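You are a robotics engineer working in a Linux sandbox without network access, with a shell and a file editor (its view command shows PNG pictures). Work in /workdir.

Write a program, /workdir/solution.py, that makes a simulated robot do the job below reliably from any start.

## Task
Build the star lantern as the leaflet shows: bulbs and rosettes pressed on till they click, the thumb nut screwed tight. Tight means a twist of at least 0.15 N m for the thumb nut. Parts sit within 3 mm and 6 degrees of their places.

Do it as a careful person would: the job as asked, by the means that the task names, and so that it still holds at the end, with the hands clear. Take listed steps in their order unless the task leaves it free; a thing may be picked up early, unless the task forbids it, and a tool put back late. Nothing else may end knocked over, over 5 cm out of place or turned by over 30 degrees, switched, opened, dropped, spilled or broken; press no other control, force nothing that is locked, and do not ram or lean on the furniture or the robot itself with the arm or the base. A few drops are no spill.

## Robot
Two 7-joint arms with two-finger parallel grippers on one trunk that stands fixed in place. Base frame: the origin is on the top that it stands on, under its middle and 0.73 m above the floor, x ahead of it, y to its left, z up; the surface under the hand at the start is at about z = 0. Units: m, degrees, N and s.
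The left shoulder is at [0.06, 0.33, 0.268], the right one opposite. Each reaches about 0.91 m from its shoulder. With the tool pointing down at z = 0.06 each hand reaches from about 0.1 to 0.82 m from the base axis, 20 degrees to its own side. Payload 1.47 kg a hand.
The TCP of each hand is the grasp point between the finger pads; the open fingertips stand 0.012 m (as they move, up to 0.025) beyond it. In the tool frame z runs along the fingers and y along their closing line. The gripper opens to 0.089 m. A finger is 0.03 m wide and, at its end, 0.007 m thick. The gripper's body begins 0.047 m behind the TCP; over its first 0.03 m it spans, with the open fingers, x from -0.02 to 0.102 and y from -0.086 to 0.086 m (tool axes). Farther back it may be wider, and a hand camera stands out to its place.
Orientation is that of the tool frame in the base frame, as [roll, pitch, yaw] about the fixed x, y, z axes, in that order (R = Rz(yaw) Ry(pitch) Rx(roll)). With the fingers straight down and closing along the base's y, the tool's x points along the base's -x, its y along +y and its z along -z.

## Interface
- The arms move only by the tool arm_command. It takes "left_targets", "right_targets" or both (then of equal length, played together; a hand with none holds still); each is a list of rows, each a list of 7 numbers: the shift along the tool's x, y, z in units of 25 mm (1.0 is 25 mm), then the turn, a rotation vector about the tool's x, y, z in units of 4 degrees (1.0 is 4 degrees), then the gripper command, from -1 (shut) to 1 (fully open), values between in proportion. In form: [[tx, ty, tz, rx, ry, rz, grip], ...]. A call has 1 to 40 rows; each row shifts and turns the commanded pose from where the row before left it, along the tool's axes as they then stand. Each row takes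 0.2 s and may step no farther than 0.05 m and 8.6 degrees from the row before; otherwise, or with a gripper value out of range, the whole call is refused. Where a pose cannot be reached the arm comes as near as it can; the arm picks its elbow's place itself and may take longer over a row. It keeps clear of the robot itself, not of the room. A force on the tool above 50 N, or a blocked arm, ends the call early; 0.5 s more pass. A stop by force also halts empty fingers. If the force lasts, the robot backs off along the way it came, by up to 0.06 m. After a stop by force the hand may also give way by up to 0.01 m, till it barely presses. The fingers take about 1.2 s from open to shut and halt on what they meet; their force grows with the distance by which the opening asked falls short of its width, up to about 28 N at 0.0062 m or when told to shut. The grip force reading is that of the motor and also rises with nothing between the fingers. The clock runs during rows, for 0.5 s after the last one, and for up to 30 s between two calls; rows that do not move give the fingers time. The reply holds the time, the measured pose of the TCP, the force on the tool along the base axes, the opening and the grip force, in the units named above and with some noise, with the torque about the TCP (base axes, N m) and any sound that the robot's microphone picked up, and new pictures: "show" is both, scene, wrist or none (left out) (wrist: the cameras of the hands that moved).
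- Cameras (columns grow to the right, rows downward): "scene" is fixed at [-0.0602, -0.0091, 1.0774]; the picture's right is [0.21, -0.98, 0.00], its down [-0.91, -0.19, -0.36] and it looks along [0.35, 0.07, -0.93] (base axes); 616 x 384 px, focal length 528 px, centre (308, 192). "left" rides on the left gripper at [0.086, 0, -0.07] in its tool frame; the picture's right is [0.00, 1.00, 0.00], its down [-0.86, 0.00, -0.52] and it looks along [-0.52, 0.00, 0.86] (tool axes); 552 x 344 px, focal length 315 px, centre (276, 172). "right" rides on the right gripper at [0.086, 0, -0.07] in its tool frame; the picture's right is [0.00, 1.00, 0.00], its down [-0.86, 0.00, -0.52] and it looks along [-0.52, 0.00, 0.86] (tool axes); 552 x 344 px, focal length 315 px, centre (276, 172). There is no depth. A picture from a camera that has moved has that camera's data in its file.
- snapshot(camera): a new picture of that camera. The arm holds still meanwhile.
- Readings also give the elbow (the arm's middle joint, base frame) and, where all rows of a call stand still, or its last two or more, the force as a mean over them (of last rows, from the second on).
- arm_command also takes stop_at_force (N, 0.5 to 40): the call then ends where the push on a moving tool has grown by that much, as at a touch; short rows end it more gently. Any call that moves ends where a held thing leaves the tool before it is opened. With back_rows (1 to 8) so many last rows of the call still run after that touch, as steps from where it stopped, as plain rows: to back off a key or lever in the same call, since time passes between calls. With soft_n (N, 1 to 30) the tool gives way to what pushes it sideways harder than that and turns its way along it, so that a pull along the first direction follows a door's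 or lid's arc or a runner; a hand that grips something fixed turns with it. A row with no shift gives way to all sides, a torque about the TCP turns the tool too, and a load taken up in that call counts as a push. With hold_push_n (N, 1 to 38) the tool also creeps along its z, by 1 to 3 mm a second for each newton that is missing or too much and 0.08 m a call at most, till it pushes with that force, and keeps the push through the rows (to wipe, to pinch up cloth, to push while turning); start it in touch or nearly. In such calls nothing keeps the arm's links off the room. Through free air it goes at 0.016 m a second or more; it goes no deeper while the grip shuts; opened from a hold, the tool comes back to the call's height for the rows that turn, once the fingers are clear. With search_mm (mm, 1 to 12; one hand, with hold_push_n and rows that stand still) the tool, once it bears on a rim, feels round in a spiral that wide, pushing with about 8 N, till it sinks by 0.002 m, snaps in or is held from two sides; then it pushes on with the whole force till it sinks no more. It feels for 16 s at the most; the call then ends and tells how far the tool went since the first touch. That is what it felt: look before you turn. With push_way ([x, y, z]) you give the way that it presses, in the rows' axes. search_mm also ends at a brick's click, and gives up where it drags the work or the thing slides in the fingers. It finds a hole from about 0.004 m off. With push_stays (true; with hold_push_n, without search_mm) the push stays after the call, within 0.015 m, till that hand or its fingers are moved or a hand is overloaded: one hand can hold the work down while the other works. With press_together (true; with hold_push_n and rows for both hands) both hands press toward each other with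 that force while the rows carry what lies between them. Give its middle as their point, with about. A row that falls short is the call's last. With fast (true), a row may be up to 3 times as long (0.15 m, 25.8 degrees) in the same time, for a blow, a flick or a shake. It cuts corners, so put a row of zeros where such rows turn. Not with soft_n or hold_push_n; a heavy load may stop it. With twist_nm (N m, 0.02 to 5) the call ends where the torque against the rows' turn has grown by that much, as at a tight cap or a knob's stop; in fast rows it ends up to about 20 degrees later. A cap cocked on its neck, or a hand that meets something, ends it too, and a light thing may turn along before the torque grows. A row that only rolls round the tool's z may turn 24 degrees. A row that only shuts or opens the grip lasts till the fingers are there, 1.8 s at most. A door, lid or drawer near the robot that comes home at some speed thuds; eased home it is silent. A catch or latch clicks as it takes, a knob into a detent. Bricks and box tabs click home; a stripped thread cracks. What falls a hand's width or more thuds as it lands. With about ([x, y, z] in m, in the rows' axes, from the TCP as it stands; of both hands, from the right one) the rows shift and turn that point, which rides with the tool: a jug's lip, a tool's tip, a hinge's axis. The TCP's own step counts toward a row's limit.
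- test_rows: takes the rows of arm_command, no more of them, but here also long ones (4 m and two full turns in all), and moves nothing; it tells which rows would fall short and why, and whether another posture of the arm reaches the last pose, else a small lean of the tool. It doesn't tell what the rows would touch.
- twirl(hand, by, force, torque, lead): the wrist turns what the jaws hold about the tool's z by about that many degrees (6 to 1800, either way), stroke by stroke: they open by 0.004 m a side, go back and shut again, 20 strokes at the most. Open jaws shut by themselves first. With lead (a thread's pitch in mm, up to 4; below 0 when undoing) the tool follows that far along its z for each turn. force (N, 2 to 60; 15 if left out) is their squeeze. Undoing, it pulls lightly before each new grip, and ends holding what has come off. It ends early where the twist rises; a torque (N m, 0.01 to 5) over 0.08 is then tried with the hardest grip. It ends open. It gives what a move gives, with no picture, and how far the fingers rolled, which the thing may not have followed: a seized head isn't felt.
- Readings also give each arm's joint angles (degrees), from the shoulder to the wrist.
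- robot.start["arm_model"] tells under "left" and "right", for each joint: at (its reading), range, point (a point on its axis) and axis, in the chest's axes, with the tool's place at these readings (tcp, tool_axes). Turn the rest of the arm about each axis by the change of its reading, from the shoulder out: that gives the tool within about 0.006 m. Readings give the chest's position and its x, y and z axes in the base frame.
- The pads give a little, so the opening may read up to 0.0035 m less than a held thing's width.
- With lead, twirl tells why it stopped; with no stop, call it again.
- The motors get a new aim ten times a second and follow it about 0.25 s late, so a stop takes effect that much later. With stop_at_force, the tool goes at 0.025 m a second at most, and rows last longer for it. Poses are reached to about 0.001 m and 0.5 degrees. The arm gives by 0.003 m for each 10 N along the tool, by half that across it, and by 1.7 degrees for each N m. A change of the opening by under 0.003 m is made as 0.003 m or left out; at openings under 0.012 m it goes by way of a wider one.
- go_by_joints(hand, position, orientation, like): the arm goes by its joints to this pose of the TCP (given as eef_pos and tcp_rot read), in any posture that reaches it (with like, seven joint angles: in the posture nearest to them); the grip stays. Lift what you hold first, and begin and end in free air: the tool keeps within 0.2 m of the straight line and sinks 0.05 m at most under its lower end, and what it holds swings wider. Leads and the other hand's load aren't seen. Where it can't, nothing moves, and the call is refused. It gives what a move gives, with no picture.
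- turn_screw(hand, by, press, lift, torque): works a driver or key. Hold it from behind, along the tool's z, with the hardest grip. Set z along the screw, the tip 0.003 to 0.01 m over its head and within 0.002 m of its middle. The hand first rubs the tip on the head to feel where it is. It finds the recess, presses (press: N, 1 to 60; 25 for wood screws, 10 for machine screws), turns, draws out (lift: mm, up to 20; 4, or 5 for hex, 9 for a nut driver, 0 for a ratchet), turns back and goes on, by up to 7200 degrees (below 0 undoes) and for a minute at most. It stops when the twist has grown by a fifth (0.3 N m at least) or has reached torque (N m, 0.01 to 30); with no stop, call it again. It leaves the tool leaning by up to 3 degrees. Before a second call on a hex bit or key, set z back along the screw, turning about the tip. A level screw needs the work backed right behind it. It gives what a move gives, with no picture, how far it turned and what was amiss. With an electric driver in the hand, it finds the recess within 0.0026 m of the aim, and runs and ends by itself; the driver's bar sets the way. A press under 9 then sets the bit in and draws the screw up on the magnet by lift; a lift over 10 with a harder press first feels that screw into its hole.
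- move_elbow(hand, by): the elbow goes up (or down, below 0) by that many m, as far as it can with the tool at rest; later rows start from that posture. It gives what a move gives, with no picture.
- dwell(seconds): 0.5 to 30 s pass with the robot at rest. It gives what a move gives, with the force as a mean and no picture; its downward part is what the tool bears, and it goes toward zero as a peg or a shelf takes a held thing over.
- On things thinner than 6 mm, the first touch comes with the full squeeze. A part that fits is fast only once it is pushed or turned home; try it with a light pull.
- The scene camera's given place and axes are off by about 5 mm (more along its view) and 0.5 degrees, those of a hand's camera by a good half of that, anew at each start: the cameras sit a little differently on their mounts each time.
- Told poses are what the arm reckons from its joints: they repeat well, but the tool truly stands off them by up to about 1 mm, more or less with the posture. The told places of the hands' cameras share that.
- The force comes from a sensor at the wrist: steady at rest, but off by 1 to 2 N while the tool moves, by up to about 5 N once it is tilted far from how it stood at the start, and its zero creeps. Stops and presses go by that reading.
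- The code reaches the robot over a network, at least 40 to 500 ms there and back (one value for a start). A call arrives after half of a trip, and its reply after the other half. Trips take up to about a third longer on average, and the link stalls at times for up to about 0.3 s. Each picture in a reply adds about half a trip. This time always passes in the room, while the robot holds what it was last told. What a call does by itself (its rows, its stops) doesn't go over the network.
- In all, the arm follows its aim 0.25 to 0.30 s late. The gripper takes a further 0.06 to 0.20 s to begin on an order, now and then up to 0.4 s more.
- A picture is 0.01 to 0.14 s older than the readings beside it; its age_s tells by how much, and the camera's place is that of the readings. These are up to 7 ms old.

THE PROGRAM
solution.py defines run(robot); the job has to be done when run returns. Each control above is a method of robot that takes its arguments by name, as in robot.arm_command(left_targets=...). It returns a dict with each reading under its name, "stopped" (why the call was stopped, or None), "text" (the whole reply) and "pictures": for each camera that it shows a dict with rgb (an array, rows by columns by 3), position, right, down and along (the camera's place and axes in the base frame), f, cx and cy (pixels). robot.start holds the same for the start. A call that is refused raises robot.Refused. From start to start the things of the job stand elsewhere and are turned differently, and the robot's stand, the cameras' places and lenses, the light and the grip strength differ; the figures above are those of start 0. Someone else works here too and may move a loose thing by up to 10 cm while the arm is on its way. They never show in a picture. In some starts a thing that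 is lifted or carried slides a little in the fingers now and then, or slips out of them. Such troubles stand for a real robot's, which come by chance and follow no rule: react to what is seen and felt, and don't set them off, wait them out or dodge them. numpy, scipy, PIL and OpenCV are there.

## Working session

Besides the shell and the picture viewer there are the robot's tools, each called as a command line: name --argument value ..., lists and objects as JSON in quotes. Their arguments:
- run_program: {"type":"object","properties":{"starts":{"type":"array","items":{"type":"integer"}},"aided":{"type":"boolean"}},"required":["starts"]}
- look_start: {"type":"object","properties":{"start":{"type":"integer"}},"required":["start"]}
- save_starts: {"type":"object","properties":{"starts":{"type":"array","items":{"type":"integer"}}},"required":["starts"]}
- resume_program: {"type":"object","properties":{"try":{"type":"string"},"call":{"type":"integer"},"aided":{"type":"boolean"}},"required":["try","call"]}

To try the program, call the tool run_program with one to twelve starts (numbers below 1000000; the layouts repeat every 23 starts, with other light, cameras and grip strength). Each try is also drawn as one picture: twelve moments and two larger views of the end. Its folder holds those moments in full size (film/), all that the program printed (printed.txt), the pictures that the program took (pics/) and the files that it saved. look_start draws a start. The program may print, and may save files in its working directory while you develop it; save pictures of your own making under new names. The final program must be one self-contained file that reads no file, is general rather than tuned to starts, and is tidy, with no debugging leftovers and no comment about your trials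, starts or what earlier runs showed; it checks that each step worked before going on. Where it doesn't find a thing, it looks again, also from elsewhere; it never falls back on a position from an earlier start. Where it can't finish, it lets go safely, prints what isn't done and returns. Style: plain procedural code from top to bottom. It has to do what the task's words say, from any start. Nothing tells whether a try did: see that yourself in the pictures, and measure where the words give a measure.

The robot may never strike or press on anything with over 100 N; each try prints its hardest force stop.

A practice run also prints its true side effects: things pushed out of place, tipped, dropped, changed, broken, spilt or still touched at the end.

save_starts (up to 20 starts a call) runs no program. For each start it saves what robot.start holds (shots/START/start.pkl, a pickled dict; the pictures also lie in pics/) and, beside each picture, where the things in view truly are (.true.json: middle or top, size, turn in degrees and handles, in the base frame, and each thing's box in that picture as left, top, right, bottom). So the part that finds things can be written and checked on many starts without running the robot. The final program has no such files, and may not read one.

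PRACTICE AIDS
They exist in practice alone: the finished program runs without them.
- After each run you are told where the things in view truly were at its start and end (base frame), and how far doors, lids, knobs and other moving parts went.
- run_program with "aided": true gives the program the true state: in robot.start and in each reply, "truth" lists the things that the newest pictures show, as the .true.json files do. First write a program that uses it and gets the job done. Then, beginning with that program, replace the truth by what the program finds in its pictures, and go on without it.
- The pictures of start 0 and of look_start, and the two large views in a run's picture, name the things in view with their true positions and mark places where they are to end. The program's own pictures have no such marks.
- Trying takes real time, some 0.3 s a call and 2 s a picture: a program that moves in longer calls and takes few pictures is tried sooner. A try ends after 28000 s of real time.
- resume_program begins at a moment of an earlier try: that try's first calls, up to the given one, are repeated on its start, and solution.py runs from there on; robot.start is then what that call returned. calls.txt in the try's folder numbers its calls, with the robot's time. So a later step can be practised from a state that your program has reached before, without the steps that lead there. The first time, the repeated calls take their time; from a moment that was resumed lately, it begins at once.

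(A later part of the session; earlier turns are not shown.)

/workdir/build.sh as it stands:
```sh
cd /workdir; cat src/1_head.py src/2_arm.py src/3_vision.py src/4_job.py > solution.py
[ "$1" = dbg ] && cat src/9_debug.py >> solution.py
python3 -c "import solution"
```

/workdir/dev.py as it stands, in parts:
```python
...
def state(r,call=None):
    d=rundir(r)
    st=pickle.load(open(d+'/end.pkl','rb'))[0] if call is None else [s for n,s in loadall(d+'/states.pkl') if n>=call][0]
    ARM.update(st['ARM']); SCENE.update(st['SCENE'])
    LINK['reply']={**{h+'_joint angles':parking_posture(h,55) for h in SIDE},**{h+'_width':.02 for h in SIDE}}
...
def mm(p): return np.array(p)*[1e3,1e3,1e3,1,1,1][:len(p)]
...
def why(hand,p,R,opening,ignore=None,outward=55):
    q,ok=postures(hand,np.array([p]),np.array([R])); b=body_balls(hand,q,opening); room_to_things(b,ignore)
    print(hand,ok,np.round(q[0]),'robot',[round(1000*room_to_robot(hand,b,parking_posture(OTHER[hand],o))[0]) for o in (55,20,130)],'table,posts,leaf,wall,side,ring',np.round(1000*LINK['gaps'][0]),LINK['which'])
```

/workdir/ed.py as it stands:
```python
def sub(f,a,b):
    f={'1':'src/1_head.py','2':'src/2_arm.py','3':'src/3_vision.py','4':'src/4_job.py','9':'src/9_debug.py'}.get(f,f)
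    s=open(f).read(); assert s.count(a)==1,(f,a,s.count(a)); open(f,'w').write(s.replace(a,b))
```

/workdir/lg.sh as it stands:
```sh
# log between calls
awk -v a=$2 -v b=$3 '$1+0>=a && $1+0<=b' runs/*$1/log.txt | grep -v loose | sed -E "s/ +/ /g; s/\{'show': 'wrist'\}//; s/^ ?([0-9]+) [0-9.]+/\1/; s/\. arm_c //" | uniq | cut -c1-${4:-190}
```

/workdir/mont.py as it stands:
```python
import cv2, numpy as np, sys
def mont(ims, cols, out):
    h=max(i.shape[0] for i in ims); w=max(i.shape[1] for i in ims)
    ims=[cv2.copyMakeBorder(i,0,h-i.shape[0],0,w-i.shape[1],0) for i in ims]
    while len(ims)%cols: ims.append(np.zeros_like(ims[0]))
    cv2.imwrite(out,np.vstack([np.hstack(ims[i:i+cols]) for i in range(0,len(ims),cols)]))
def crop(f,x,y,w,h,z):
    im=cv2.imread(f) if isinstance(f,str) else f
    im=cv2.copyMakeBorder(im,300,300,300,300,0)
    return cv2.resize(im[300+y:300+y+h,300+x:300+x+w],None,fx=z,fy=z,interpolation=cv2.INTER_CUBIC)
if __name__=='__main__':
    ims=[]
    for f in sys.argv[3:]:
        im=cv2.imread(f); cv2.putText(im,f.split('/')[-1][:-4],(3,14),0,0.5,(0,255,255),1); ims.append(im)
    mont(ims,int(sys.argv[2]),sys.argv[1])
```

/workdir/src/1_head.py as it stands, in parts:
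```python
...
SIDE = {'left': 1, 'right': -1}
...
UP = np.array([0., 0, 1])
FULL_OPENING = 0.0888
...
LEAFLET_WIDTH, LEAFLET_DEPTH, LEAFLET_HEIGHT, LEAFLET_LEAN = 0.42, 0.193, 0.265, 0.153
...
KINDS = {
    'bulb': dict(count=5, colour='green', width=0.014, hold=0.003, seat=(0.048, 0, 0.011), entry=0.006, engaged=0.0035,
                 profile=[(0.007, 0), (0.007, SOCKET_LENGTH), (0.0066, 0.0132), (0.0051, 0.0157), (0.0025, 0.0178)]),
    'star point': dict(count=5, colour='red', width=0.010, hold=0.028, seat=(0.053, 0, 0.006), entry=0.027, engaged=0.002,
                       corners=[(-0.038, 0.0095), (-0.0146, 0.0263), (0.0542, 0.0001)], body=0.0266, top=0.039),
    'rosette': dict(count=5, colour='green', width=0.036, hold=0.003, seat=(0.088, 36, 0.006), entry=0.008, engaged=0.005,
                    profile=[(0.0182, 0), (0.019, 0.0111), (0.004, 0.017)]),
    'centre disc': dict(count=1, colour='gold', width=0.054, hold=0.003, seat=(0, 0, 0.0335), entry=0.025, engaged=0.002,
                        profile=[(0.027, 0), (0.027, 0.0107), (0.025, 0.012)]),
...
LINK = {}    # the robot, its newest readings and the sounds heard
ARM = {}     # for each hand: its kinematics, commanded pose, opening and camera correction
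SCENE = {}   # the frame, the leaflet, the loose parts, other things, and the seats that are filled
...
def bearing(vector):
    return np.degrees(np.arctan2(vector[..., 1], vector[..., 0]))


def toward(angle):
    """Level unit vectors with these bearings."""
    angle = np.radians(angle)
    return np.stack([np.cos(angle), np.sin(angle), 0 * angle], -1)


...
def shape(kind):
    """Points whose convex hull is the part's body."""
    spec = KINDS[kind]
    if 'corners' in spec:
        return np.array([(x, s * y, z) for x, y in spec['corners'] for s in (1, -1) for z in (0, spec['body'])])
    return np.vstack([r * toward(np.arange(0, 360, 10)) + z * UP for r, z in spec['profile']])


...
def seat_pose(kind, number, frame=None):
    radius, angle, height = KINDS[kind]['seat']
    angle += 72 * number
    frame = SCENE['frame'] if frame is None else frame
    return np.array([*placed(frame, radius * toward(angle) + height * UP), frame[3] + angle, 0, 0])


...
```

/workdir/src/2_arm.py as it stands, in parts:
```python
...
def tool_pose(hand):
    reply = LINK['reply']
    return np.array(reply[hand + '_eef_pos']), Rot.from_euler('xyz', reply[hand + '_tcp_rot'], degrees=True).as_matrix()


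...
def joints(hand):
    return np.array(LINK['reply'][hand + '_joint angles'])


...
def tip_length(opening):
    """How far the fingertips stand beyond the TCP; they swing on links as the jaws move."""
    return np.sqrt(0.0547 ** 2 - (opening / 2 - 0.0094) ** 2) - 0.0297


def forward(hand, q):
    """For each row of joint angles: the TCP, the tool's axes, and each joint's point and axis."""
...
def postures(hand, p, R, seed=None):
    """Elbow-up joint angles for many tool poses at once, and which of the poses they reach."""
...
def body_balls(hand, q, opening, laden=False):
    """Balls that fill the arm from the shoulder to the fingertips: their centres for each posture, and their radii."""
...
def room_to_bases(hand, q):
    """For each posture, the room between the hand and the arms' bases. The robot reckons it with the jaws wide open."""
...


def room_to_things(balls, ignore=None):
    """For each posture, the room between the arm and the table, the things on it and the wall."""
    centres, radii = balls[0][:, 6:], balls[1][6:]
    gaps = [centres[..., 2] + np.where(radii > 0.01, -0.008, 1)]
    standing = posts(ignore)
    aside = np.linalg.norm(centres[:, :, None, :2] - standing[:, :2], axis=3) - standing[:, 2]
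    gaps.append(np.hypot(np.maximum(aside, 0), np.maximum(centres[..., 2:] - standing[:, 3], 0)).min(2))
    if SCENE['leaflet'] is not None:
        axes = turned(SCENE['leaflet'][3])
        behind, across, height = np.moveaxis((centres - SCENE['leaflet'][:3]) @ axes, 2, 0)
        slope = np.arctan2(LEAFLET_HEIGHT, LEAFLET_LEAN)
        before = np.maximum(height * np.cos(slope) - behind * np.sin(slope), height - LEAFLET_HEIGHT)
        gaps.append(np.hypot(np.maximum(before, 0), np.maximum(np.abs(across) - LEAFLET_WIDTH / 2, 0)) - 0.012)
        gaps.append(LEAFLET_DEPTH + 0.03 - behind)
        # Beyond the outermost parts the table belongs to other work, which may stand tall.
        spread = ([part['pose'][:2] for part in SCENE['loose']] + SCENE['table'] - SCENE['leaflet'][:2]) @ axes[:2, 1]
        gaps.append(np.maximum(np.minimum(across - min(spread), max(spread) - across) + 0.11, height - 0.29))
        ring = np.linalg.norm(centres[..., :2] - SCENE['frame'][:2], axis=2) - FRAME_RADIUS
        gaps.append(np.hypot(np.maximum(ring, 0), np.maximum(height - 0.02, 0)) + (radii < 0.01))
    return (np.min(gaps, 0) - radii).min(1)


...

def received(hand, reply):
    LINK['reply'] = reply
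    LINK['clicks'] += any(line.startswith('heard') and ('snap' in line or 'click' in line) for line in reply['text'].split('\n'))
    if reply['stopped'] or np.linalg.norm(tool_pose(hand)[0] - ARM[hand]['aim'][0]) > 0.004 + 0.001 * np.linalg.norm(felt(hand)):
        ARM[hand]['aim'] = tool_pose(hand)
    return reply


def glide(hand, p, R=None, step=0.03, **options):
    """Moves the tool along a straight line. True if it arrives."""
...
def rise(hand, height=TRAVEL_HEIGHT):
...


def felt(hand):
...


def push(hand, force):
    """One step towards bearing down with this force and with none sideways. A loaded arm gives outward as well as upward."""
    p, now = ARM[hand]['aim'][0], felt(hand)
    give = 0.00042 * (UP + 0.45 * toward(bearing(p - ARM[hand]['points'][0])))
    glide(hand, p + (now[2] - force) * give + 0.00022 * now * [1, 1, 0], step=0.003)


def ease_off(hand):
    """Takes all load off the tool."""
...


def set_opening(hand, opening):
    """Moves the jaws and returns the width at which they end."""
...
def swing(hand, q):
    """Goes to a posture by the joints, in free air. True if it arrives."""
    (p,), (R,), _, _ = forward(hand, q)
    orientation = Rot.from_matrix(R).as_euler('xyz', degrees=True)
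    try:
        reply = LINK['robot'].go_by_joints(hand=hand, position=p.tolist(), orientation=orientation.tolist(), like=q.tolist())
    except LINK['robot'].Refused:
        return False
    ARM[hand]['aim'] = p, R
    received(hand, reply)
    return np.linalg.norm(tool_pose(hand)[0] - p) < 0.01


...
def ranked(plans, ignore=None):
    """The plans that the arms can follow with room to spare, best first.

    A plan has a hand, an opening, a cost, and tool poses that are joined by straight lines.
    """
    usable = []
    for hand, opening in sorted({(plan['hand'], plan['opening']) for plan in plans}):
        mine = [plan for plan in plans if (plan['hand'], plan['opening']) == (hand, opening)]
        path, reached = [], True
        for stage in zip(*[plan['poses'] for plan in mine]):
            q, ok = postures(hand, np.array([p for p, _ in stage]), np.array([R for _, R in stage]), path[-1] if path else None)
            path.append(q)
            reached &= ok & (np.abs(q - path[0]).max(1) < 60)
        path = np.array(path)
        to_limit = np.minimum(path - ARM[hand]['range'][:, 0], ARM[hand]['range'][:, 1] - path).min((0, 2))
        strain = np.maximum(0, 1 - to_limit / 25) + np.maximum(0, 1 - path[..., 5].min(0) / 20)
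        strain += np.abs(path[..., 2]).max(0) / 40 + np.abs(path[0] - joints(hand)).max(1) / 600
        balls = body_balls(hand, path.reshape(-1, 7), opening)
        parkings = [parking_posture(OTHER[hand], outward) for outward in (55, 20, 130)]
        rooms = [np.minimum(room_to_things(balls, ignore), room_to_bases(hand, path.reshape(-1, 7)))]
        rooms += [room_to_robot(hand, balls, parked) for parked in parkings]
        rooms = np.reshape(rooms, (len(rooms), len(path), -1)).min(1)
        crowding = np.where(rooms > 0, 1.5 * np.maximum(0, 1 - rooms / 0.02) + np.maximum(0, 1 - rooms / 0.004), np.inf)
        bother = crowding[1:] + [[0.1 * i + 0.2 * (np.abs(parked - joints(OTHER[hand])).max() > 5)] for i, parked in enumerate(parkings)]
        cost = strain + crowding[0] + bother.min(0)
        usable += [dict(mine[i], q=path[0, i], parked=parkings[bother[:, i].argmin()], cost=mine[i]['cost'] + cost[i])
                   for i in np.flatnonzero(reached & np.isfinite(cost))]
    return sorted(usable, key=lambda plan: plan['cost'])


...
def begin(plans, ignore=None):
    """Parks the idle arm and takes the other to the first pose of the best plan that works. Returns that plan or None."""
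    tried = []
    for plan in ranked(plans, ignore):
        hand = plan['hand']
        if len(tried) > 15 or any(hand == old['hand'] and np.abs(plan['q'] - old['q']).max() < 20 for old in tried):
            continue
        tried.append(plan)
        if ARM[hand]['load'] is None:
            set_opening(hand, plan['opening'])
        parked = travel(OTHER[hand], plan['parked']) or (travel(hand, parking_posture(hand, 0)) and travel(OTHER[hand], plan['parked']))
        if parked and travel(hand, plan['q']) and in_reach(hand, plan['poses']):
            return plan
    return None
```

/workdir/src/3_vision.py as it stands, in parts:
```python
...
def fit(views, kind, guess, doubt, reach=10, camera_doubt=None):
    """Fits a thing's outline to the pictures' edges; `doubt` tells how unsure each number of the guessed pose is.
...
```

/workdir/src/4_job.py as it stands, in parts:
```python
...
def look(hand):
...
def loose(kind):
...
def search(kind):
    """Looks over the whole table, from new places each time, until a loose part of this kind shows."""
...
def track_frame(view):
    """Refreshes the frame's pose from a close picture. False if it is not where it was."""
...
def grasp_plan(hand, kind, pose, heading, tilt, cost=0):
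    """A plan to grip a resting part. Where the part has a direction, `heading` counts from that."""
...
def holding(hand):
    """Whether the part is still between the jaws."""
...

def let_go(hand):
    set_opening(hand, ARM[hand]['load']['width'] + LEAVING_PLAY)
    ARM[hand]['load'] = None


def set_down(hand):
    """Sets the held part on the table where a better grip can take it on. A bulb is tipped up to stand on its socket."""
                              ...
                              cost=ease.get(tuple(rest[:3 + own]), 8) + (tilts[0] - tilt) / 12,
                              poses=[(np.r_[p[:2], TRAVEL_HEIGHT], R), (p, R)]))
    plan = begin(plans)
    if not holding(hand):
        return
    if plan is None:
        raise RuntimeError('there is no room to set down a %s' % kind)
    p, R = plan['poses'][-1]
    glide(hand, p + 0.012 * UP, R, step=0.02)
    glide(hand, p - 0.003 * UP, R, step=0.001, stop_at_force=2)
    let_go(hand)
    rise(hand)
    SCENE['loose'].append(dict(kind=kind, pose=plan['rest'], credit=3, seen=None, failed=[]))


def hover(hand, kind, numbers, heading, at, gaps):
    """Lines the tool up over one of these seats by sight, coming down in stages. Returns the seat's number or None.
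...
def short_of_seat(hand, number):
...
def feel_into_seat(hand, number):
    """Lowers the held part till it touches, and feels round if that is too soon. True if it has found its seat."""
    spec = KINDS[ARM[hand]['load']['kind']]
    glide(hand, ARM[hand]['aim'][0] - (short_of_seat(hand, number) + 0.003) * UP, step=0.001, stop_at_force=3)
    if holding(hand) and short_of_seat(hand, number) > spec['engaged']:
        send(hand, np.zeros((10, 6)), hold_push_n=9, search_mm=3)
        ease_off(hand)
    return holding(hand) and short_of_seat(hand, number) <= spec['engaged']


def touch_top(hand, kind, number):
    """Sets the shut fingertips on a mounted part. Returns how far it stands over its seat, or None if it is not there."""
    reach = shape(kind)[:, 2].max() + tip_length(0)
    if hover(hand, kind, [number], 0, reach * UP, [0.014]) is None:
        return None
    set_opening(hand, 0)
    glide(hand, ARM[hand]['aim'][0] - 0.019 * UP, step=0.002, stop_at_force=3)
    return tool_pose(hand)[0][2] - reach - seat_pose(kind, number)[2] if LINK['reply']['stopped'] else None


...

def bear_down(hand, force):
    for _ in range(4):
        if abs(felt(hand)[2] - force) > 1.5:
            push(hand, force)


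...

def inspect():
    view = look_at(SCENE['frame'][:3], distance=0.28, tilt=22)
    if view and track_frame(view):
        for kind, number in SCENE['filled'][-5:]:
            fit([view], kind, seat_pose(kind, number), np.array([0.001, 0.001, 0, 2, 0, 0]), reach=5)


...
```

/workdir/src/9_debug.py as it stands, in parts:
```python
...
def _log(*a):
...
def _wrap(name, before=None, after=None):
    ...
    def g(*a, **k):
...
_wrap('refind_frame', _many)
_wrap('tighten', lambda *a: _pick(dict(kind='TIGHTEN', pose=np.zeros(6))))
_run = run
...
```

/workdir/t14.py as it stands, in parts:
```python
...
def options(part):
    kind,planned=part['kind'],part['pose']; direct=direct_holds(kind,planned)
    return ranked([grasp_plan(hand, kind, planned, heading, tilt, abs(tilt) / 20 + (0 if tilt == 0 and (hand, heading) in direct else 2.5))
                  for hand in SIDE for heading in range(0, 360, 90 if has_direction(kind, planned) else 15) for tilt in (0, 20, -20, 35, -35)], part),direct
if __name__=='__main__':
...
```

run_program --starts '[0,2,4,5]'

```text
start 0: the program ran to its end; ended at 105 s after 166 calls; force stops 0; side effects: none; picture: runs/021_start0/film.png
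truly, at the start (base frame, m): lantern frame middle [0.35, 0.098, 0.029], turned -84.0 degrees; star point middle [0.383, -0.225, 0.019], turned 2.0 degrees; star point middle [0.132, -0.033, 0.019], turned -92.0 degrees; star point middle [0.273, -0.361, 0.019], turned -167.0 degrees; star point middle [0.412, -0.071, 0.019], turned 8.0 degrees; star point middle [0.166, -0.156, 0.019], turned -110.0 degrees; centre disc middle [0.398, -0.372, 0.006], turned 48.0 degrees; rosette middle [0.234, 0.292, 0.009], turned -133.0 degrees; plug-in bulb middle [0.216, 0.229, 0.007], turned 48.0 degrees; rosette middle [0.514, 0.468, 0.009], turned -152.0 degrees; plug-in bulb middle [0.126, 0.199, 0.007], turned 57.0 degrees; rosette middle [0.38, 0.469, 0.009], turned -144.0 degrees; plug-in bulb middle [0.429, 0.358, 0.007], turned 37.0 degrees; rosette middle [0.088, 0.13, 0.009], turned -43.0 degrees; plug-in bulb middle [0.39, 0.319, 0.007], turned -23.0 degrees; rosette middle [0.438, 0.268, 0.009], turned -88.0 degrees
truly, at the end (base frame, m): lantern frame middle [0.35, 0.098, 0.029], turned -84.0 degrees; star point middle [0.383, -0.225, 0.019], turned 2.0 degrees; star point middle [0.132, -0.033, 0.019], turned -92.0 degrees; star point middle [0.273, -0.361, 0.019], turned -167.0 degrees; star point middle [0.412, -0.071, 0.019], turned 8.0 degrees; star point middle [0.166, -0.156, 0.019], turned -110.0 degrees; centre disc middle [0.398, -0.372, 0.006], turned 48.0 degrees; rosette middle [0.514, 0.468, 0.009], turned -152.0 degrees; rosette middle [0.38, 0.469, 0.009], turned -144.0 degrees; plug-in bulb middle [0.429, 0.358, 0.007], turned 37.0 degrees; rosette middle [0.088, 0.13, 0.009], turned -43.0 degrees; plug-in bulb middle [0.39, 0.319, 0.007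], turned -23.0 degrees; rosette middle [0.438, 0.268, 0.009], turned -88.0 degrees; thumb nut middle [0.523, -0.129, 0.012], turned 2.0 degrees

start 2: the program ran to its end; ended at 171 s after 306 calls; force stops 0; side effects: none; picture: runs/021_start2/film.png
truly, at the start (base frame, m): lantern frame middle [0.386, -0.013, 0.029], turned -88.0 degrees; star point middle [0.584, -0.306, 0.019], turned 13.0 degrees; star point middle [0.327, -0.412, 0.019], turned 41.0 degrees; star point middle [0.148, -0.208, 0.019], turned -105.0 degrees; star point middle [0.404, -0.223, 0.019], turned -1.0 degrees; star point middle [0.19, -0.08, 0.019], turned -171.0 degrees; centre disc middle [0.284, -0.273, 0.006], turned -130.0 degrees; plug-in bulb middle [0.224, 0.202, 0.007], turned -86.0 degrees; rosette middle [0.33, 0.287, 0.009], turned -147.0 degrees; rosette middle [0.181, 0.047, 0.009], turned -45.0 degrees; plug-in bulb middle [0.34, 0.341, 0.007], turned -43.0 degrees; rosette middle [0.158, 0.153, 0.009], turned 158.0 degrees; plug-in bulb middle [0.165, -0.022, 0.007], turned 31.0 degrees; rosette middle [0.43, 0.267, 0.009], turned 150.0 degrees; plug-in bulb middle [0.276, 0.262, 0.007], turned -130.0 degrees; rosette middle [0.4, 0.183, 0.009], turned 152.0 degrees
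truly, at the end (base frame, m): lantern frame middle [0.386, -0.013, 0.029], turned -88.0 degrees; star point middle [0.584, -0.306, 0.019], turned 13.0 degrees; star point middle [0.327, -0.412, 0.019], turned 41.0 degrees; star point middle [0.148, -0.208, 0.019], turned -105.0 degrees; star point middle [0.404, -0.223, 0.019], turned -1.0 degrees; star point middle [0.19, -0.08, 0.019], turned -171.0 degrees; centre disc middle [0.284, -0.273, 0.006], turned -130.0 degrees; rosette middle [0.33, 0.287, 0.009], turned -147.0 degrees; plug-in bulb middle [0.34, 0.341, 0.007], turned -43.0 degrees; rosette middle [0.43, 0.267, 0.009], turned 150.0 degrees; rosette middle [0.4, 0.183, 0.009], turned 152.0 degrees; thumb nut middle [0.479, -0.465, 0.012], turned 160.0 degrees; lower pole middle [0.331, 0.52, 0.042], turned -88.0 degrees; slotted hub middle [0.254, 0.423, 0.011], turned -88.0 degrees; upper pole middle [0.421, 0.523, 0.063], turned -88.0 degrees; stand foot middle [0.347, 0.671, 0.021], turned -88.0 degrees

start 4: the program ran to its end; ended at 103 s after 182 calls; force stops 0; side effects: none; picture: runs/021_start4/film.png
truly, at the start (base frame, m): lantern frame middle [0.348, -0.034, 0.029], turned -91.0 degrees; star point middle [0.13, -0.012, 0.019], turned 178.0 degrees; star point middle [0.491, -0.37, 0.019], turned -99.0 degrees; star point middle [0.217, -0.407, 0.019], turned 93.0 degrees; star point middle [0.36, -0.2, 0.019], turned 10.0 degrees; star point middle [0.354, -0.297, 0.019], turned 25.0 degrees; centre disc middle [0.316, -0.449, 0.006], turned 56.0 degrees; plug-in bulb middle [0.363, 0.347, 0.007], turned 176.0 degrees; plug-in bulb middle [0.228, 0.117, 0.007], turned 167.0 degrees; rosette middle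 [0.39, 0.285, 0.009], turned -106.0 degrees; plug-in bulb middle [0.234, -0.172, 0.007], turned 20.0 degrees; rosette middle [0.309, 0.361, 0.009], turned -85.0 degrees; rosette middle [0.433, 0.134, 0.009], turned 108.0 degrees; plug-in bulb middle [0.329, 0.18, 0.007], turned 81.0 degrees; rosette middle [0.489, 0.297, 0.009], turned -141.0 degrees; thumb nut middle [0.529, -0.246, 0.012], turned -93.0 degrees
truly, at the end (base frame, m): lantern frame middle [0.348, -0.034, 0.029], turned -91.0 degrees; star point middle [0.13, -0.012, 0.019], turned 178.0 degrees; star point middle [0.36, -0.2, 0.019], turned 10.0 degrees; plug-in bulb middle [0.363, 0.347, 0.007], turned 176.0 degrees; rosette middle [0.185, 0.347, 0.009], turned 76.0 degrees; plug-in bulb middle [0.228, 0.117, 0.007], turned 167.0 degrees; rosette middle [0.39, 0.285, 0.009], turned -106.0 degrees; rosette middle [0.309, 0.361, 0.009], turned -85.0 degrees; plug-in bulb middle [0.043, 0.14, 0.007], turned -68.0 degrees; rosette middle [0.433, 0.134, 0.009], turned 108.0 degrees; plug-in bulb middle [0.329, 0.18, 0.007], turned 81.0 degrees; rosette middle [0.489, 0.297, 0.009], turned -141.0 degrees; upper pole middle [0.412, 0.525, 0.063], turned -91.0 degrees; slotted hub middle [0.241, 0.432, 0.011], turned -91.0 degrees; stand foot middle [0.343, 0.676, 0.021], turned -91.0 degrees; hub cover middle [0.341, 0.431, 0.004], turned -91.0 degrees

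start 5: the program ran to its end; ended at 174 s after 312 calls; force stops 0; side effects: none; picture: runs/021_start5/film.png
truly, at the start (base frame, m): lantern frame middle [0.374, -0.015, 0.029], turned -87.0 degrees; star point middle [0.145, 0.095, 0.019], turned 3.0 degrees; star point middle [0.289, -0.263, 0.019], turned -150.0 degrees; star point middle [0.3, -0.364, 0.019], turned -19.0 degrees; star point middle [0.398, -0.244, 0.019], turned 98.0 degrees; star point middle [0.441, -0.4, 0.019], turned -51.0 degrees; centre disc middle [0.158, -0.274, 0.006], turned 24.0 degrees; plug-in bulb middle [0.363, 0.288, 0.007], turned -57.0 degrees; plug-in bulb middle [0.44, 0.247, 0.007], turned 39.0 degrees; rosette middle [0.43, 0.348, 0.009], turned -118.0 degrees; plug-in bulb middle [0.204, -0.004, 0.007], turned 82.0 degrees; rosette middle [0.284, 0.264, 0.009], turned 13.0 degrees; plug-in bulb middle [0.191, 0.205, 0.007], turned -87.0 degrees; rosette middle [0.197, 0.306, 0.009], turned 99.0 degrees; plug-in bulb middle [0.355, 0.235, 0.007], turned -81.0 degrees; rosette middle [0.258, 0.16, 0.009], turned 123.0 degrees
truly, at the end (base frame, m): lantern frame middle [0.374, -0.015, 0.029], turned -87.0 degrees; star point middle [0.145, 0.095, 0.019], turned 3.0 degrees; star point middle [0.289, -0.263, 0.019], turned -150.0 degrees; star point middle [0.3, -0.364, 0.019], turned -19.0 degrees; star point middle [0.398, -0.244, 0.019], turned 98.0 degrees; star point middle [0.441, -0.4, 0.019], turned -51.0 degrees; centre disc middle [0.158, -0.274, 0.006], turned 24.0 degrees; plug-in bulb middle [0.363, 0.288, 0.007], turned -57.0 degrees; plug-in bulb middle [0.44, 0.247, 0.007], turned 39.0 degrees; rosette middle [0.43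, 0.348, 0.009], turned -118.0 degrees; rosette middle [0.284, 0.264, 0.009], turned 13.0 degrees; rosette middle [0.197, 0.306, 0.009], turned 99.0 degrees; plug-in bulb middle [0.355, 0.235, 0.007], turned -81.0 degrees; rosette middle [0.258, 0.16, 0.009], turned 123.0 degrees; thumb nut middle [0.475, -0.166, 0.012], turned -6.0 degrees
```

```bash
cd /workdir && cat > t21.py <<'E'
import pickle,re,collections
for s in (0,2,4,5):
    D=pickle.load(open(f'runs/021_start{s}/keep.pkl','rb')); print(D[0][:2],len(D))
    rows={}
    for hand,base,b,phi,t,txt,q in D:
        m=re.search(r'row (\d): ([^;]*); short by ([\d.]+) m',txt)
        if m and m[1]=='2': rows.setdefault(b,[]).append((60+round(1000*float(m[3])),phi,t,'' if 'body' in m[2] else '*'))
    for b,v in rows.items(): print(' ',b,' '.join('%d@%d/%d%s'%x for x in sorted(v)[:8]),'|',' '.join('%d@%d/%d%s'%x for x in v if x[1]==0))
print(collections.Counter(re.search(r'row \d: ([^;]*);',d[5])[1] for d in D if 'short by' in d[5]))
E
python3 t21.py
```

```text
('left', 'right') 101
  30 88@180/62 91@180/50 94@0/-35 102@0/-20* 105@30/-35 107@30/-20* 111@-135/62 111@180/35 | 175@0/0* 137@0/-10* 102@0/-20* 94@0/-35
  60 83@180/62 86@180/50 89@0/-35 95@30/-35 97@0/-20* 102@-135/62 104@30/-20* 105@-135/35 | 174@0/0* 136@0/-10* 97@0/-20* 89@0/-35
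  85 80@180/62* 103@180/50* 104@135/62 105@135/50 105@180/35 108@135/35 117@135/20 126@60/-20 | 
('right', 'right') 200
  -25 86@180/62 89@180/50 94@0/-35 107@-30/-35 111@135/62 112@135/50 113@30/-35 114@0/-20* | 177@0/0* 142@0/-10 114@0/-20* 94@0/-35
  0 85@180/62 88@180/50 91@0/-35 111@-30/-35 111@30/-35 114@0/-20* 115@-135/62 115@135/62 | 177@0/0* 142@0/-10 114@0/-20* 91@0/-35
  30 86@180/62 89@180/50 92@0/-35 96@0/-20 105@30/-35 107@30/-20 110@-135/62 111@-135/50 | 177@0/0* 142@0/-10 96@0/-20 92@0/-35
  60 82@180/62 84@180/50 89@0/-35 91@0/-20 95@30/-35 99@-135/62 99@30/-20 102@-135/50 | 177@0/0* 142@0/-10 91@0/-20 89@0/-35
  85 82@0/-35 91@0/-20 101@-30/-35 102@-30/-20 102@135/62 105@135/50 105@180/35 107@135/35 | 177@0/0* 142@0/-10 91@0/-20 82@0/-35
('right', 'left') 110
  -30 86@180/62 89@180/50 94@0/-35 102@0/-20* 104@-30/-35 107@-30/-20 108@135/62 111@135/50 | 175@0/0* 139@0/-10* 102@0/-20* 94@0/-35
  -60 80@180/62 85@180/50 88@0/-35 94@-30/-35 96@-30/-20 97@0/-20* 98@135/62 101@135/50 | 174@0/0* 136@0/-10* 97@0/-20* 88@0/-35
  -85 99@30/-35 102@-135/62 102@30/-20 104@-135/50 107@-135/35 113@60/-35 113@135/20 117@-135/20 | 
('left', 'left') 204
  25 86@180/62 89@180/50 92@0/-35 105@30/-35 110@-135/62 112@-135/50 113@-30/-35 114@0/-20* | 177@0/0* 140@0/-10 114@0/-20* 92@0/-35
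  0 83@180/62 86@180/50 91@0/-35 111@-30/-35 111@30/-35 114@-135/62 114@0/-20* 114@135/62 | 177@0/0* 140@0/-10 114@0/-20* 91@0/-35
  -30 85@180/62 88@180/50 92@0/-35 96@0/-20 105@-30/-35 107@-30/-20 108@135/62 111@30/-35 | 177@0/0* 140@0/-10 96@0/-20 92@0/-35
  -60 82@180/62 84@180/50 88@0/-35 92@0/-20 95@-30/-35 99@-30/-20 99@135/62 101@135/50 | 177@0/0* 142@0/-10 92@0/-20 88@0/-35
  -85 77@180/50 82@0/-35 92@0/-20 101@30/-35 102@-135/62 102@30/-20 104@-135/50 107@-135/35 | 177@0/0* 142@0/-10 92@0/-20 82@0/-35
  -110 111@60/-35 123@60/-20 165@60/-10 188@60/0 | 
Counter({"the arm would meet the robot's body": 119, 'joint 4 at its end (1 is at the shoulder)': 81, 'joint 4, 7 at its end (1 is at the shoulder)': 4})
```

```bash
cd /workdir && cat > t22.py <<'E'
from dev import *
import re
state('017_start12',630)
part=loose('centre disc')[0]; kind=part['kind']; planned=part['pose']
print(mm(planned),bearing(planned[:3]-ARM['right']['points'][0]))
r=ranked([grasp_plan(hand, kind, planned, heading, tilt, abs(tilt) / 20) for hand in SIDE for heading in range(0, 360, 15) for tilt in (0, 20, -20, 35, -35, 50, 62)], part)
print([(p['hand'][0],p['heading'],p['tilt'],round(float(p['cost']),1)) for p in r])
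for hd,t in ((345,-35),(165,50)):
    for p,R in grasp_plan('right',kind,planned,hd,t)['poses']:
        why('right',p,R,.065,part); print('   bases',1e3*room_to_bases('right',postures('right',np.array([p]),np.array([R]))[0]))
# model check against the measured limits
q=np.array([[30,10,0,115,0,55,0.]]); cen,rad=body_balls('right',q,FULL_OPENING); (tp,),(tR,),_,_=forward('right',q); loc=(cen[0,15:]-tp)@tR; rad=rad[15:]
D=pickle.load(open('runs/021_start2/keep.pkl','rb')); T={}
for hand,base,b,phi,t,txt,_ in D:
    m=re.search(r'row (\d): ([^;]*); short by ([\d.]+) m',txt)
    if m and m[1]=='2' and 'body' in m[2] and b in (-25,30,60,85):
        p,R=grasp_plan(hand,'centre disc',np.r_[(.06+float(m[3]))*toward(b),0,0,0],b+phi,t)['poses'][-1]
        B=loc@R.T+p; g=np.hypot(np.maximum(np.linalg.norm(B[:,:2],axis=1)-.053,0),np.maximum(B[:,2]-.2,0))-rad
        T.setdefault((phi,t),[]).append('%.0f(%.0f)'%(1e3*g.min(),1e3*B[g.argmin(),2]))
print(' | '.join('%d/%d: '%k+' '.join(v) for k,v in T.items()))
E
python3 t22.py; bash lg.sh 017_start12 630 653 130 | grep -E 'go_by' | head -12
```

```text
[ 161.1 -363.    -0.     0.     0.     0. ] -17.99306003253004
[('l', 210, 50, 3.3), ('l', 15, -35, 3.6), ('r', 345, -35, 3.7), ('l', 210, 62, 3.7), ('r', 0, -35, 3.7), ('r', 15, -35, 3.8), ('r', 30, -35, 3.9), ('l', 225, 50, 4.2), ('l', 225, 62, 4.2), ('r', 210, 35, 4.6), ('l', 210, 35, 4.6), ('l', 240, 62, 5.0), ('l', 30, -35, 5.0), ('l', 240, 50, 5.9)]
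right [ True] [-16. -22.   0. 154.  -1.  83.  -1.] robot [99, 99, 99] table,posts,leaf,wall,side,ring [114.  91. 316. 301.  13. 347.] [24]
   bases [100.1]
right [ True] [-16. -20.   0. 170.  -1.  65.  -1.] robot [77, 77, 77] table,posts,leaf,wall,side,ring [ 31.  35. 312. 359.  25. 316.] [24]
   bases [45.1]
right [ True] [-16. -12.  -0. 171.  -1.  57.  -1.] robot [74, 74, 74] table,posts,leaf,wall,side,ring [  4.  28. 304. 359.  25. 311.] [19]
   bases [45.1]
right [False] [ -9.   3.  -7. 135.  -0.  92. 170.] robot [123, 123, 123] table,posts,leaf,wall,side,ring [134. 134. 285. 207.   1. 352.] [25]
   bases [142.3]
right [False] [-16.   0.  -0. 158.  -1.  72. 170.] robot [33, 33, 33] table,posts,leaf,wall,side,ring [ 49.  33. 305. 305.  21. 316.] [25]
   bases [35.1]
right [False] [  1.   7. -17. 158.   1.  66. 170.] robot [42, 42, 42] table,posts,leaf,wall,side,ring [ 24.  32. 292. 305.  21. 310.] [25]
   bases [34.5]
0/-10: 68(126) 68(126) 68(126) 68(126) | 0/-35: 37(30) 35(30) 33(30) 27(30) | 30/-35: 28(30) 21(30) 12(30) | 60/-35: 22(30) 17(30) 10(30) | 135/10: 32(111) 31(111) 32(111) 32(111) | 135/20: 8(124) 5(124) 7(124) | 135/35: 20(136) 22(136) 17(136) 10(136) | 135/50: 22(33) 27(33) 21(33) 16(33) | 135/62: 27(33) 31(33) 26(33) 19(33) | 180/10: 22(111) 22(111) 21(111) 6(111) | 180/20: 11(124) 7(124) 2(124) 2(124) | 180/35: 9(136) 9(136) 9(136) -3(136) | 180/50: 16(140) 16(140) 11(140) | 180/62: 41(135) 41(135) 37(135) | -135/35: 22(136) 18(136) 10(136) | -135/50: 27(33) 21(33) 13(33) | -135/62: 31(33) 26(33) 16(33) | -60/-20: 14(85) 19(85) 14(85) | -60/-35: 19(30) 20(30) 16(30) 9(30) | -30/-35: 23(30) 28(30) 23(30) 18(30) | 0/-20: 36(26) 32(26) 32(26) | 30/-20: 20(26) 13(26) | 60/-20: 13(85) 17(85) | -135/0: 70(95) | -30/-20: 16(26)
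632 . go_by r [ 211.5 -547.5 408.7] F [0.4, 0.0, -0.6] w 14.0 [-55 -38 0 120 0 98 0] 
633 . go_by l [ 254.3 -308.8 139.4] F [-0.6, 0.7, -0.1] w 65.2 [ 55 46 5 75 50 70 -114] 
635 . go_by r [ 309.5 -420.7 408.8] F [0.0, 0.3, -0.3] w 14.0 [-19 -38 0 120 0 98 0] 
636 . go_by l [ 218.5 -347.2 140.5] F [-0.7, 0.4, 0.2] w 65.2 [65 60 2 46 33 82 74] 
639 . go_by l [309.2 420.5 408.9] F [-0.5, -0.2, -0.2] w 65.2 [-19 -38 0 120 0 98 0] 
640 . go_by r [ 212.8 -333.5 139.6] F [0.3, 0.3, -0.3] w 64.8 [ 13 -27 1 159 -10 83 -13] 
642 . go_by r [ 308.9 -421.3 409.7] F [0.3, 0.5, -0.5] w 64.8 [-19 -38 0 120 0 98 0] 
643 . go_by l [ 236.9 -287.3 139.5] F [-1.0, 0.4, 0.1] w 65.2 [ 56 33 7 98 61 52 -115] 
645 . go_by l [308.9 420.6 409.2] F [-0.4, 0.1, -0.7] w 65.2 [-19 -38 0 120 0 98 1] 
646 . go_by r [ 212.4 -333.1 139.5] F [0.1, 0.2, -0.4] w 64.8 [ 6 -28 8 159 -7 82 165] 
648 . go_by r [ 309.3 -421.3 408.4] F [0.1, 0.4, -0.5] w 64.8 [-19 -38 0 120 0 98 1] 
649 . go_by l [ 212.3 -333.4 140. ] F [-0.7, 0.5, 0.0] w 65.2 [65 44 4 74 37 63 80] 
```

```bash
cd /workdir && bash lg.sh 017_start9 221 230 230 | grep -v -E 'view|fit'; grep -h -B4 'left the tool' runs/01[1-4]*/log.txt runs/00*/log.txt | grep -v -E 'view|fit' | sed -E 's/ +/ /g' | cut -c1-200 | head -20
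```

```text
221 r [160.3 93.7 27.2] F [-0.3, 0.0, 0.0] w 13.6 
222 r [160.3 93. 54. ] F [-0.2, -0.1, -0.2] w 13.6 
223 r [153.8 92.9 139.7] F [-0.2, -0.1, -0.1] w 13.6 
223 picked right [-17.8 0. 21.8]
223 SET_DOWN right
223 ranked 240 -> 228 [('r', 0.02, 0, None)]
223 ranked 384 -> 212 [('r', 0.02, 180, 0)]
223 ranked 384 -> 111 [('r', 1.03, None, None)]
224 . go_by r [346.7 -9.9 188.1] F [0.1, 0.2, 0.8] w 13.6 [ 36 9 6 111 11 78 -123] 
225 . go_by r [ 457.8 -119.1 140.7] F [-0.7, 0.5, 1.7] w 13.6 [ 6 38 4 90 33 102 -148] the right wrist leant on something, up to 23 N | stops so far: 1 | stopped (right hand): the arm was blocked; the commanded pose is now the mea
227 r [ 458.9 -119.3 138.2] F [-0.6, 0.5, 1.7] w 13.6 the right wrist leant on something, up to 51 N | hardest press of base, trunk or arm so far: 50 N | stops so far: 2 | stopped in row 2 (right hand): the arm was blocked (hand o
228 r [ 459.8 -119.2 136.5] F [-0.8, 0.3, 1.8] w 13.6 {'stop_at_force': 2} the right wrist leant on something, up to 57 N | hardest press of base, trunk or arm so far: 56 N | stops so far: 3 | stopped in row 5 (right hand): the ar
229 r [ 459.9 -119.2 136.5] F [-0.5, 0.4, 1.7] w 20.8 the right wrist leant on something, up to 9 N | heard: thud | hardest press of base, trunk or arm so far: 56 N | stops so far: 3
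230 r [ 460.2 -119.1 139.8] F [-0.6, 0.5, 1.8] w 20.8 the right wrist leant on something, up to 9 N | hardest press of base, trunk or arm so far: 56 N | stops so far: 3
230 end set_down None
230 PICK bulb [ 450. -115. 0. 150. 0. 0.]
230 ranked 240 -> 228 [('r', 0.08, 0, None)]
230 ranked 336 -> 212 [('r', 0.09, 165, 0)]
 886 1718.2 . arm_c l [389.9 289.9 26.7] F [0.6, -0.4, -1.1] w 47.1 {'stop_at_force': 4} 
 887 1720.8 . arm_c l [390. 289.8 27. ] F [0.6, -0.6, -0.7] w 35.9 
 888 1722.5 . arm_c l [389.5 289.9 53.6] F [0.4, -0.6, -1.4] w 35.9 
 889 1724.0 . arm_c l [389. 290.1 107.5] F [0.3, -0.6, -1.6] w 0.0 stopped in row 4 (left hand): the held thing left the tool; the commanded pose is now the measured one
```

```bash
cd /workdir && cat > e1.py <<'E'
from ed import sub
sub('2','gaps.append(LEAFLET_DEPTH + 0.03 - behind)','gaps.append(LEAFLET_LEAN + 0.01 - behind)')
sub('2','''def push(hand, force):
    """One step towards bearing down with this force and with none sideways. A loaded arm gives outward as well as upward."""
    p, now = ARM[hand]['aim'][0], felt(hand)
    give = 0.00042 * (UP + 0.45 * toward(bearing(p - ARM[hand]['points'][0])))
    glide(hand, p + (now[2] - force) * give + 0.00022 * now * [1, 1, 0], step=0.003)
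''','''def give(hand):
    """How the tool yields to each newton that it bears down with: outward as well as upward."""
    return 0.00042 * (UP + 0.45 * toward(bearing(ARM[hand]['aim'][0] - ARM[hand]['points'][0])))


def push(hand, force, step=0.003):
    """One move towards bearing down with this force and with none sideways."""
    now = felt(hand)
    glide(hand, ARM[hand]['aim'][0] + (now[2] - force) * give(hand) + 0.00022 * now * [1, 1, 0], step=step)
''')
sub('2','''    (p,), (R,), _, _ = forward(hand, q)
    orientation''','''    (p,), (R,), _, _ = forward(hand, q)
    before = joints(hand)
    orientation''')
sub('2','''    received(hand, reply)
    return np.linalg.norm(tool_pose(hand)[0] - p) < 0.01
''','''    if received(hand, reply)['stopped']:
        back = before - joints(hand)
        (p,), (R,), _, _ = forward(hand, joints(hand) + back * 6 / max(np.abs(back).max(), 6))
        glide(hand, p, R, step=0.01)
    return not reply['stopped'] and np.linalg.norm(tool_pose(hand)[0] - p) < 0.01
''')
sub('2','"""Goes to a posture by the joints, in free air. True if it arrives."""','"""Goes to a posture by the joints, in free air, and backs off if it is stopped. True if it arrives."""')
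sub('2','''        rooms = [np.minimum(room_to_things(balls, ignore), room_to_bases(hand, path.reshape(-1, 7)))]
''','''        to_bases = room_to_bases(hand, path.reshape(-1, 7))
        strain += 5 * np.maximum(0, 1 - to_bases.reshape(len(path), -1).min(0) / 0.045)
        rooms = [np.minimum(room_to_things(balls, ignore), to_bases)]
''')
sub('2',"np.abs(plan['q'] - old['q']).max() < 20 for","np.abs(plan['q'] - old['q']).max() < 12 for")
sub('4','''    glide(hand, p + 0.012 * UP, R, step=0.02)
    glide(hand, p - 0.003 * UP, R, step=0.001, stop_at_force=2)
    let_go(hand)
    rise(hand)
    SCENE['loose'].append(dict(kind=kind, pose=plan['rest'], credit=3, seen=None, failed=[]))
''','''    arrived = glide(hand, p + 0.012 * UP, R, step=0.02)
    if arrived:
        glide(hand, p - 0.003 * UP, R, step=0.001, stop_at_force=2)
    if arrived and holding(hand):
        let_go(hand)
        SCENE['loose'].append(dict(kind=kind, pose=plan['rest'], credit=3, seen=None, failed=[]))
    rise(hand)
    if holding(hand):
        SCENE['others'].append((*plan['rest'][:2], 0.03))
        set_down(hand)
''')
s=open('src/4_job.py').read()
a,b=s.index('def touch_top'),s.index('def bear_down')
s=s[:a]+'''def press(hand, most, clicks):
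    """Bears down ever harder, up to `most` newtons, until the count of clicks has risen."""
    lowest = tool_pose(hand)[0][2] - 0.007
    for _ in range(8):
        if LINK['clicks'] == clicks and felt(hand)[2] < most - 3 and tool_pose(hand)[0][2] > lowest:
            push(hand, min(felt(hand)[2] + 10, most), 0.005)


def press_home(hand, kind, number):
    """Presses on a mounted part with the shut fingertips. True if it clicks.

    Fingertips that rest lightly on a round top can flick the work away, so they come and go in one stroke.
    """
    clicks, gap = LINK['clicks'], 0.014
    if hover(hand, kind, [number], 0, (shape(kind)[:, 2].max() + tip_length(0)) * UP, [gap]) is not None:
        set_opening(hand, 0)
        top, way = ARM[hand]['aim'][0] - gap * UP, give(hand)
        glide(hand, top + 25 * way)
        glide(hand, top - 12 * way, step=0.008)
        if felt(hand)[2] > 5:
            press(hand, 44, clicks)
        glide(hand, top + 25 * way, step=0.016)
    rise(hand)
    return LINK['clicks'] > clicks


'''+s[b:]
a,b=s.index("    let_go(hand)\n    rise(hand)\n    SCENE['filled'].append"),s.index('def inspect')
s=s[:a]+'''    if KINDS[kind]['clicks']:
        press(hand, 20, clicks)
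        ease_off(hand)
    let_go(hand)
    rise(hand)
    SCENE['filled'].append((kind, number))
    is_mounted(look(hand), kind, number)
    for _ in range(3):
        if KINDS[kind]['clicks'] and LINK['clicks'] == clicks:
            press_home(hand, kind, number)
    if KINDS[kind]['clicks'] and LINK['clicks'] == clicks:
        SCENE['filled'].pop()


def is_mounted(view, kind, number):
    track_frame(view)
    return fit([view], kind, seat_pose(kind, number), np.array([0.001, 0.001, 0, 2, 0, 0]), reach=5)


'''+s[b:]
s=s.replace("return holding(hand) and short_of_seat(hand, number) <= spec['engaged']","return holding(hand) and -0.002 < short_of_seat(hand, number) <= spec['engaged']")
open('src/4_job.py','w').write(s)
h=open('src/1_head.py').read()
h=h.replace("count=5, colour='green',","count=5, colour='green', clicks=True,").replace("colour='red',","colour='red', clicks=False,").replace("colour='gold',","colour='gold', clicks=False,")
open('src/1_head.py','w').write(h)
sub('9',"_wrap('tighten', lambda","_wrap('is_mounted', lambda v, k, n: _log('MOUNTED?', k, n))\n_wrap('tighten', lambda")
E
python3 e1.py && bash build.sh dbg && python3 t22.py | head -2 | cut -c1-400; sed -i 's/(0, 20, -20, 35, -35)/(0, 20, -20, 35, -35, 50, 62)/' t14.py; nproc; for i in 0 1 2 3; do python3 t14.py $(seq $i 4 22) > /tmp/t14_$i.txt & done; wait; cat /tmp/t14_?.txt | sort -n | cut -c1-200
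```

```text
[ 161.1 -363.    -0.     0.     0.     0. ] -17.99306003253004
[('r', 345, -35, 3.7), ('r', 0, -35, 5.2), ('l', 15, -35, 6.4), ('l', 210, 62, 6.4), ('r', 15, -35, 6.6), ('l', 210, 50, 6.7), ('r', 30, -35, 8.0), ('l', 225, 62, 8.1), ('l', 225, 50, 8.5), ('r', 210, 35, 8.6), ('l', 210, 35, 8.7), ('l', 30, -35, 9.1), ('l', 240, 62, 9.7), ('l', 240, 50, 10.9)]
2
0 [341, 97, 6] bR270/-20:3.8 bR270/-20:3.7 bL90/0:2.7 sR180/-20:3.8 rR0/-20:4.0 25s
1 [273, 63, 266] bR180/-20:4.0 NONE:sta[293, -180, -167] NONE:sta[259, -284, 18] NONE:sta[376, -416, 16] NONE:sta[393, -181, 82] NONE:sta[566, -325, -152] rL285/-35:6.1 seat-r2.3 NONE:cen[227, -408, 0
2 [377, -13, 2] sL180/-20:4.0 25s
3 [292, -5, -88] NONE:sta[358, -418, -5] NONE:sta[279, -275, 2] NONE:sta[208, -420, -2] NONE:sta[403, -186, 7] NONE:sta[476, -292, 58] rL285/-20:4.5 NONE:cen[29, -222, 0] 25s
4 [339, -34, -1] sR270/-20:4.2 NONE:thu[529, -246, 0] 25s
5 [365, -15, 3] rR15/-20:5.1 cL195/62:5.9 24s
6 [347, 3, -1] bL90/0:2.6 sR90/-35:5.7 sR270/-20:6.0 26s
7 [312, -75, 258] NONE:sta[470, -369, -4] NONE:sta[457, -281, -164] NONE:sta[193, -430, -35] NONE:sta[220, -312, 104] sL270/-35:4.5 rR300/-20:3.9 NONE:cen[328, -387, 0] tL270/35:5.2 23s
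8 [347, 84, 4] bL180/0:2.6 NONE:sta[617, -144, 72] rR285/-20:4.6 rR345/-20:3.7 cL30/-20:3.7 26s
9 [359, 39, 1] bL270/-35:5.9 bR180/0:2.7 sL180/-20:4.0 rR345/-20:3.7 cR0/-20:4.4 27s
10 [358, 20, -1] bL0/-20:4.1 bR270/62:7.2 sR0/-20:4.0 rR330/-20:3.7 cL255/62:7.2 25s
11 [390, 18, 0] bL270/0:2.6 sL270/-20:3.7 rR315/-20:3.7 25s
12 [351, 74, -4] bL270/0:3.5 bR180/20:4.3 sL90/-20:3.7 rR0/-20:4.0 cR345/-35:6.2 27s
13 [346, -7, 5] sR180/50:6.0 cR330/-35:6.1 26s
14 [349, -73, -6] sR270/-20:3.9 rR330/-20:3.7 28s
15 [379, 4, -7] bL270/-35:5.7 sL180/-20:3.7 rR300/-20:4.8 cL60/-20:4.4 26s
16 [377, 24, 5] bL180/20:5.8 sR180/-20:5.0 rR165/62:6.0 28s
17 [353, 28, 1] bL90/0:2.7 bL0/-20:4.4 sL90/-20:4.0 sR0/-20:3.8 rR300/-20:4.8 28s
18 [360, -53, -4] bL90/-20:4.5 sL270/-20:3.7 sL0/-20:4.2 cL210/35:4.9 27s
19 [340, -23, -6] sL90/-20:3.7 cR135/-35:6.4 27s
20 [352, 12, 7] bL180/-20:4.2 sR90/-20:4.1 sL270/20:3.8 rR330/-20:3.7 cR255/-35:6.5 18s
21 [367, -8, -6] bR270/-35:5.8 sR90/-20:4.1 sL180/-20:3.7 20s
22 [360, 65, 4] sL90/-20:3.7 sR90/-20:4.4 sR90/0:2.6 20s
```

```bash
cd /workdir && ls runs/020_start9/film | head -20; python3 - <<'E'
import cv2,numpy as np,glob
ims=[cv2.imread(f'shots/{s}/pics/000_scene.png') for s in (9,8,4)]
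f=sorted(glob.glob('runs/020_start9/film/*'))
g=[cv2.resize(cv2.imread(x),(616,384)) for x in (f[0],f[-2],f[-1])]
cv2.imwrite('v/a.png',np.vstack([np.hstack(ims),np.hstack(g)]))
E
```

```text
00_0s.png
01_40s.png
02_71s.png
03_114s.png
04_184s.png
05_233s.png
06_343s.png
07_435s.png
08_618s.png
09_847s.png
10_940s.png
11_1076s.png
```

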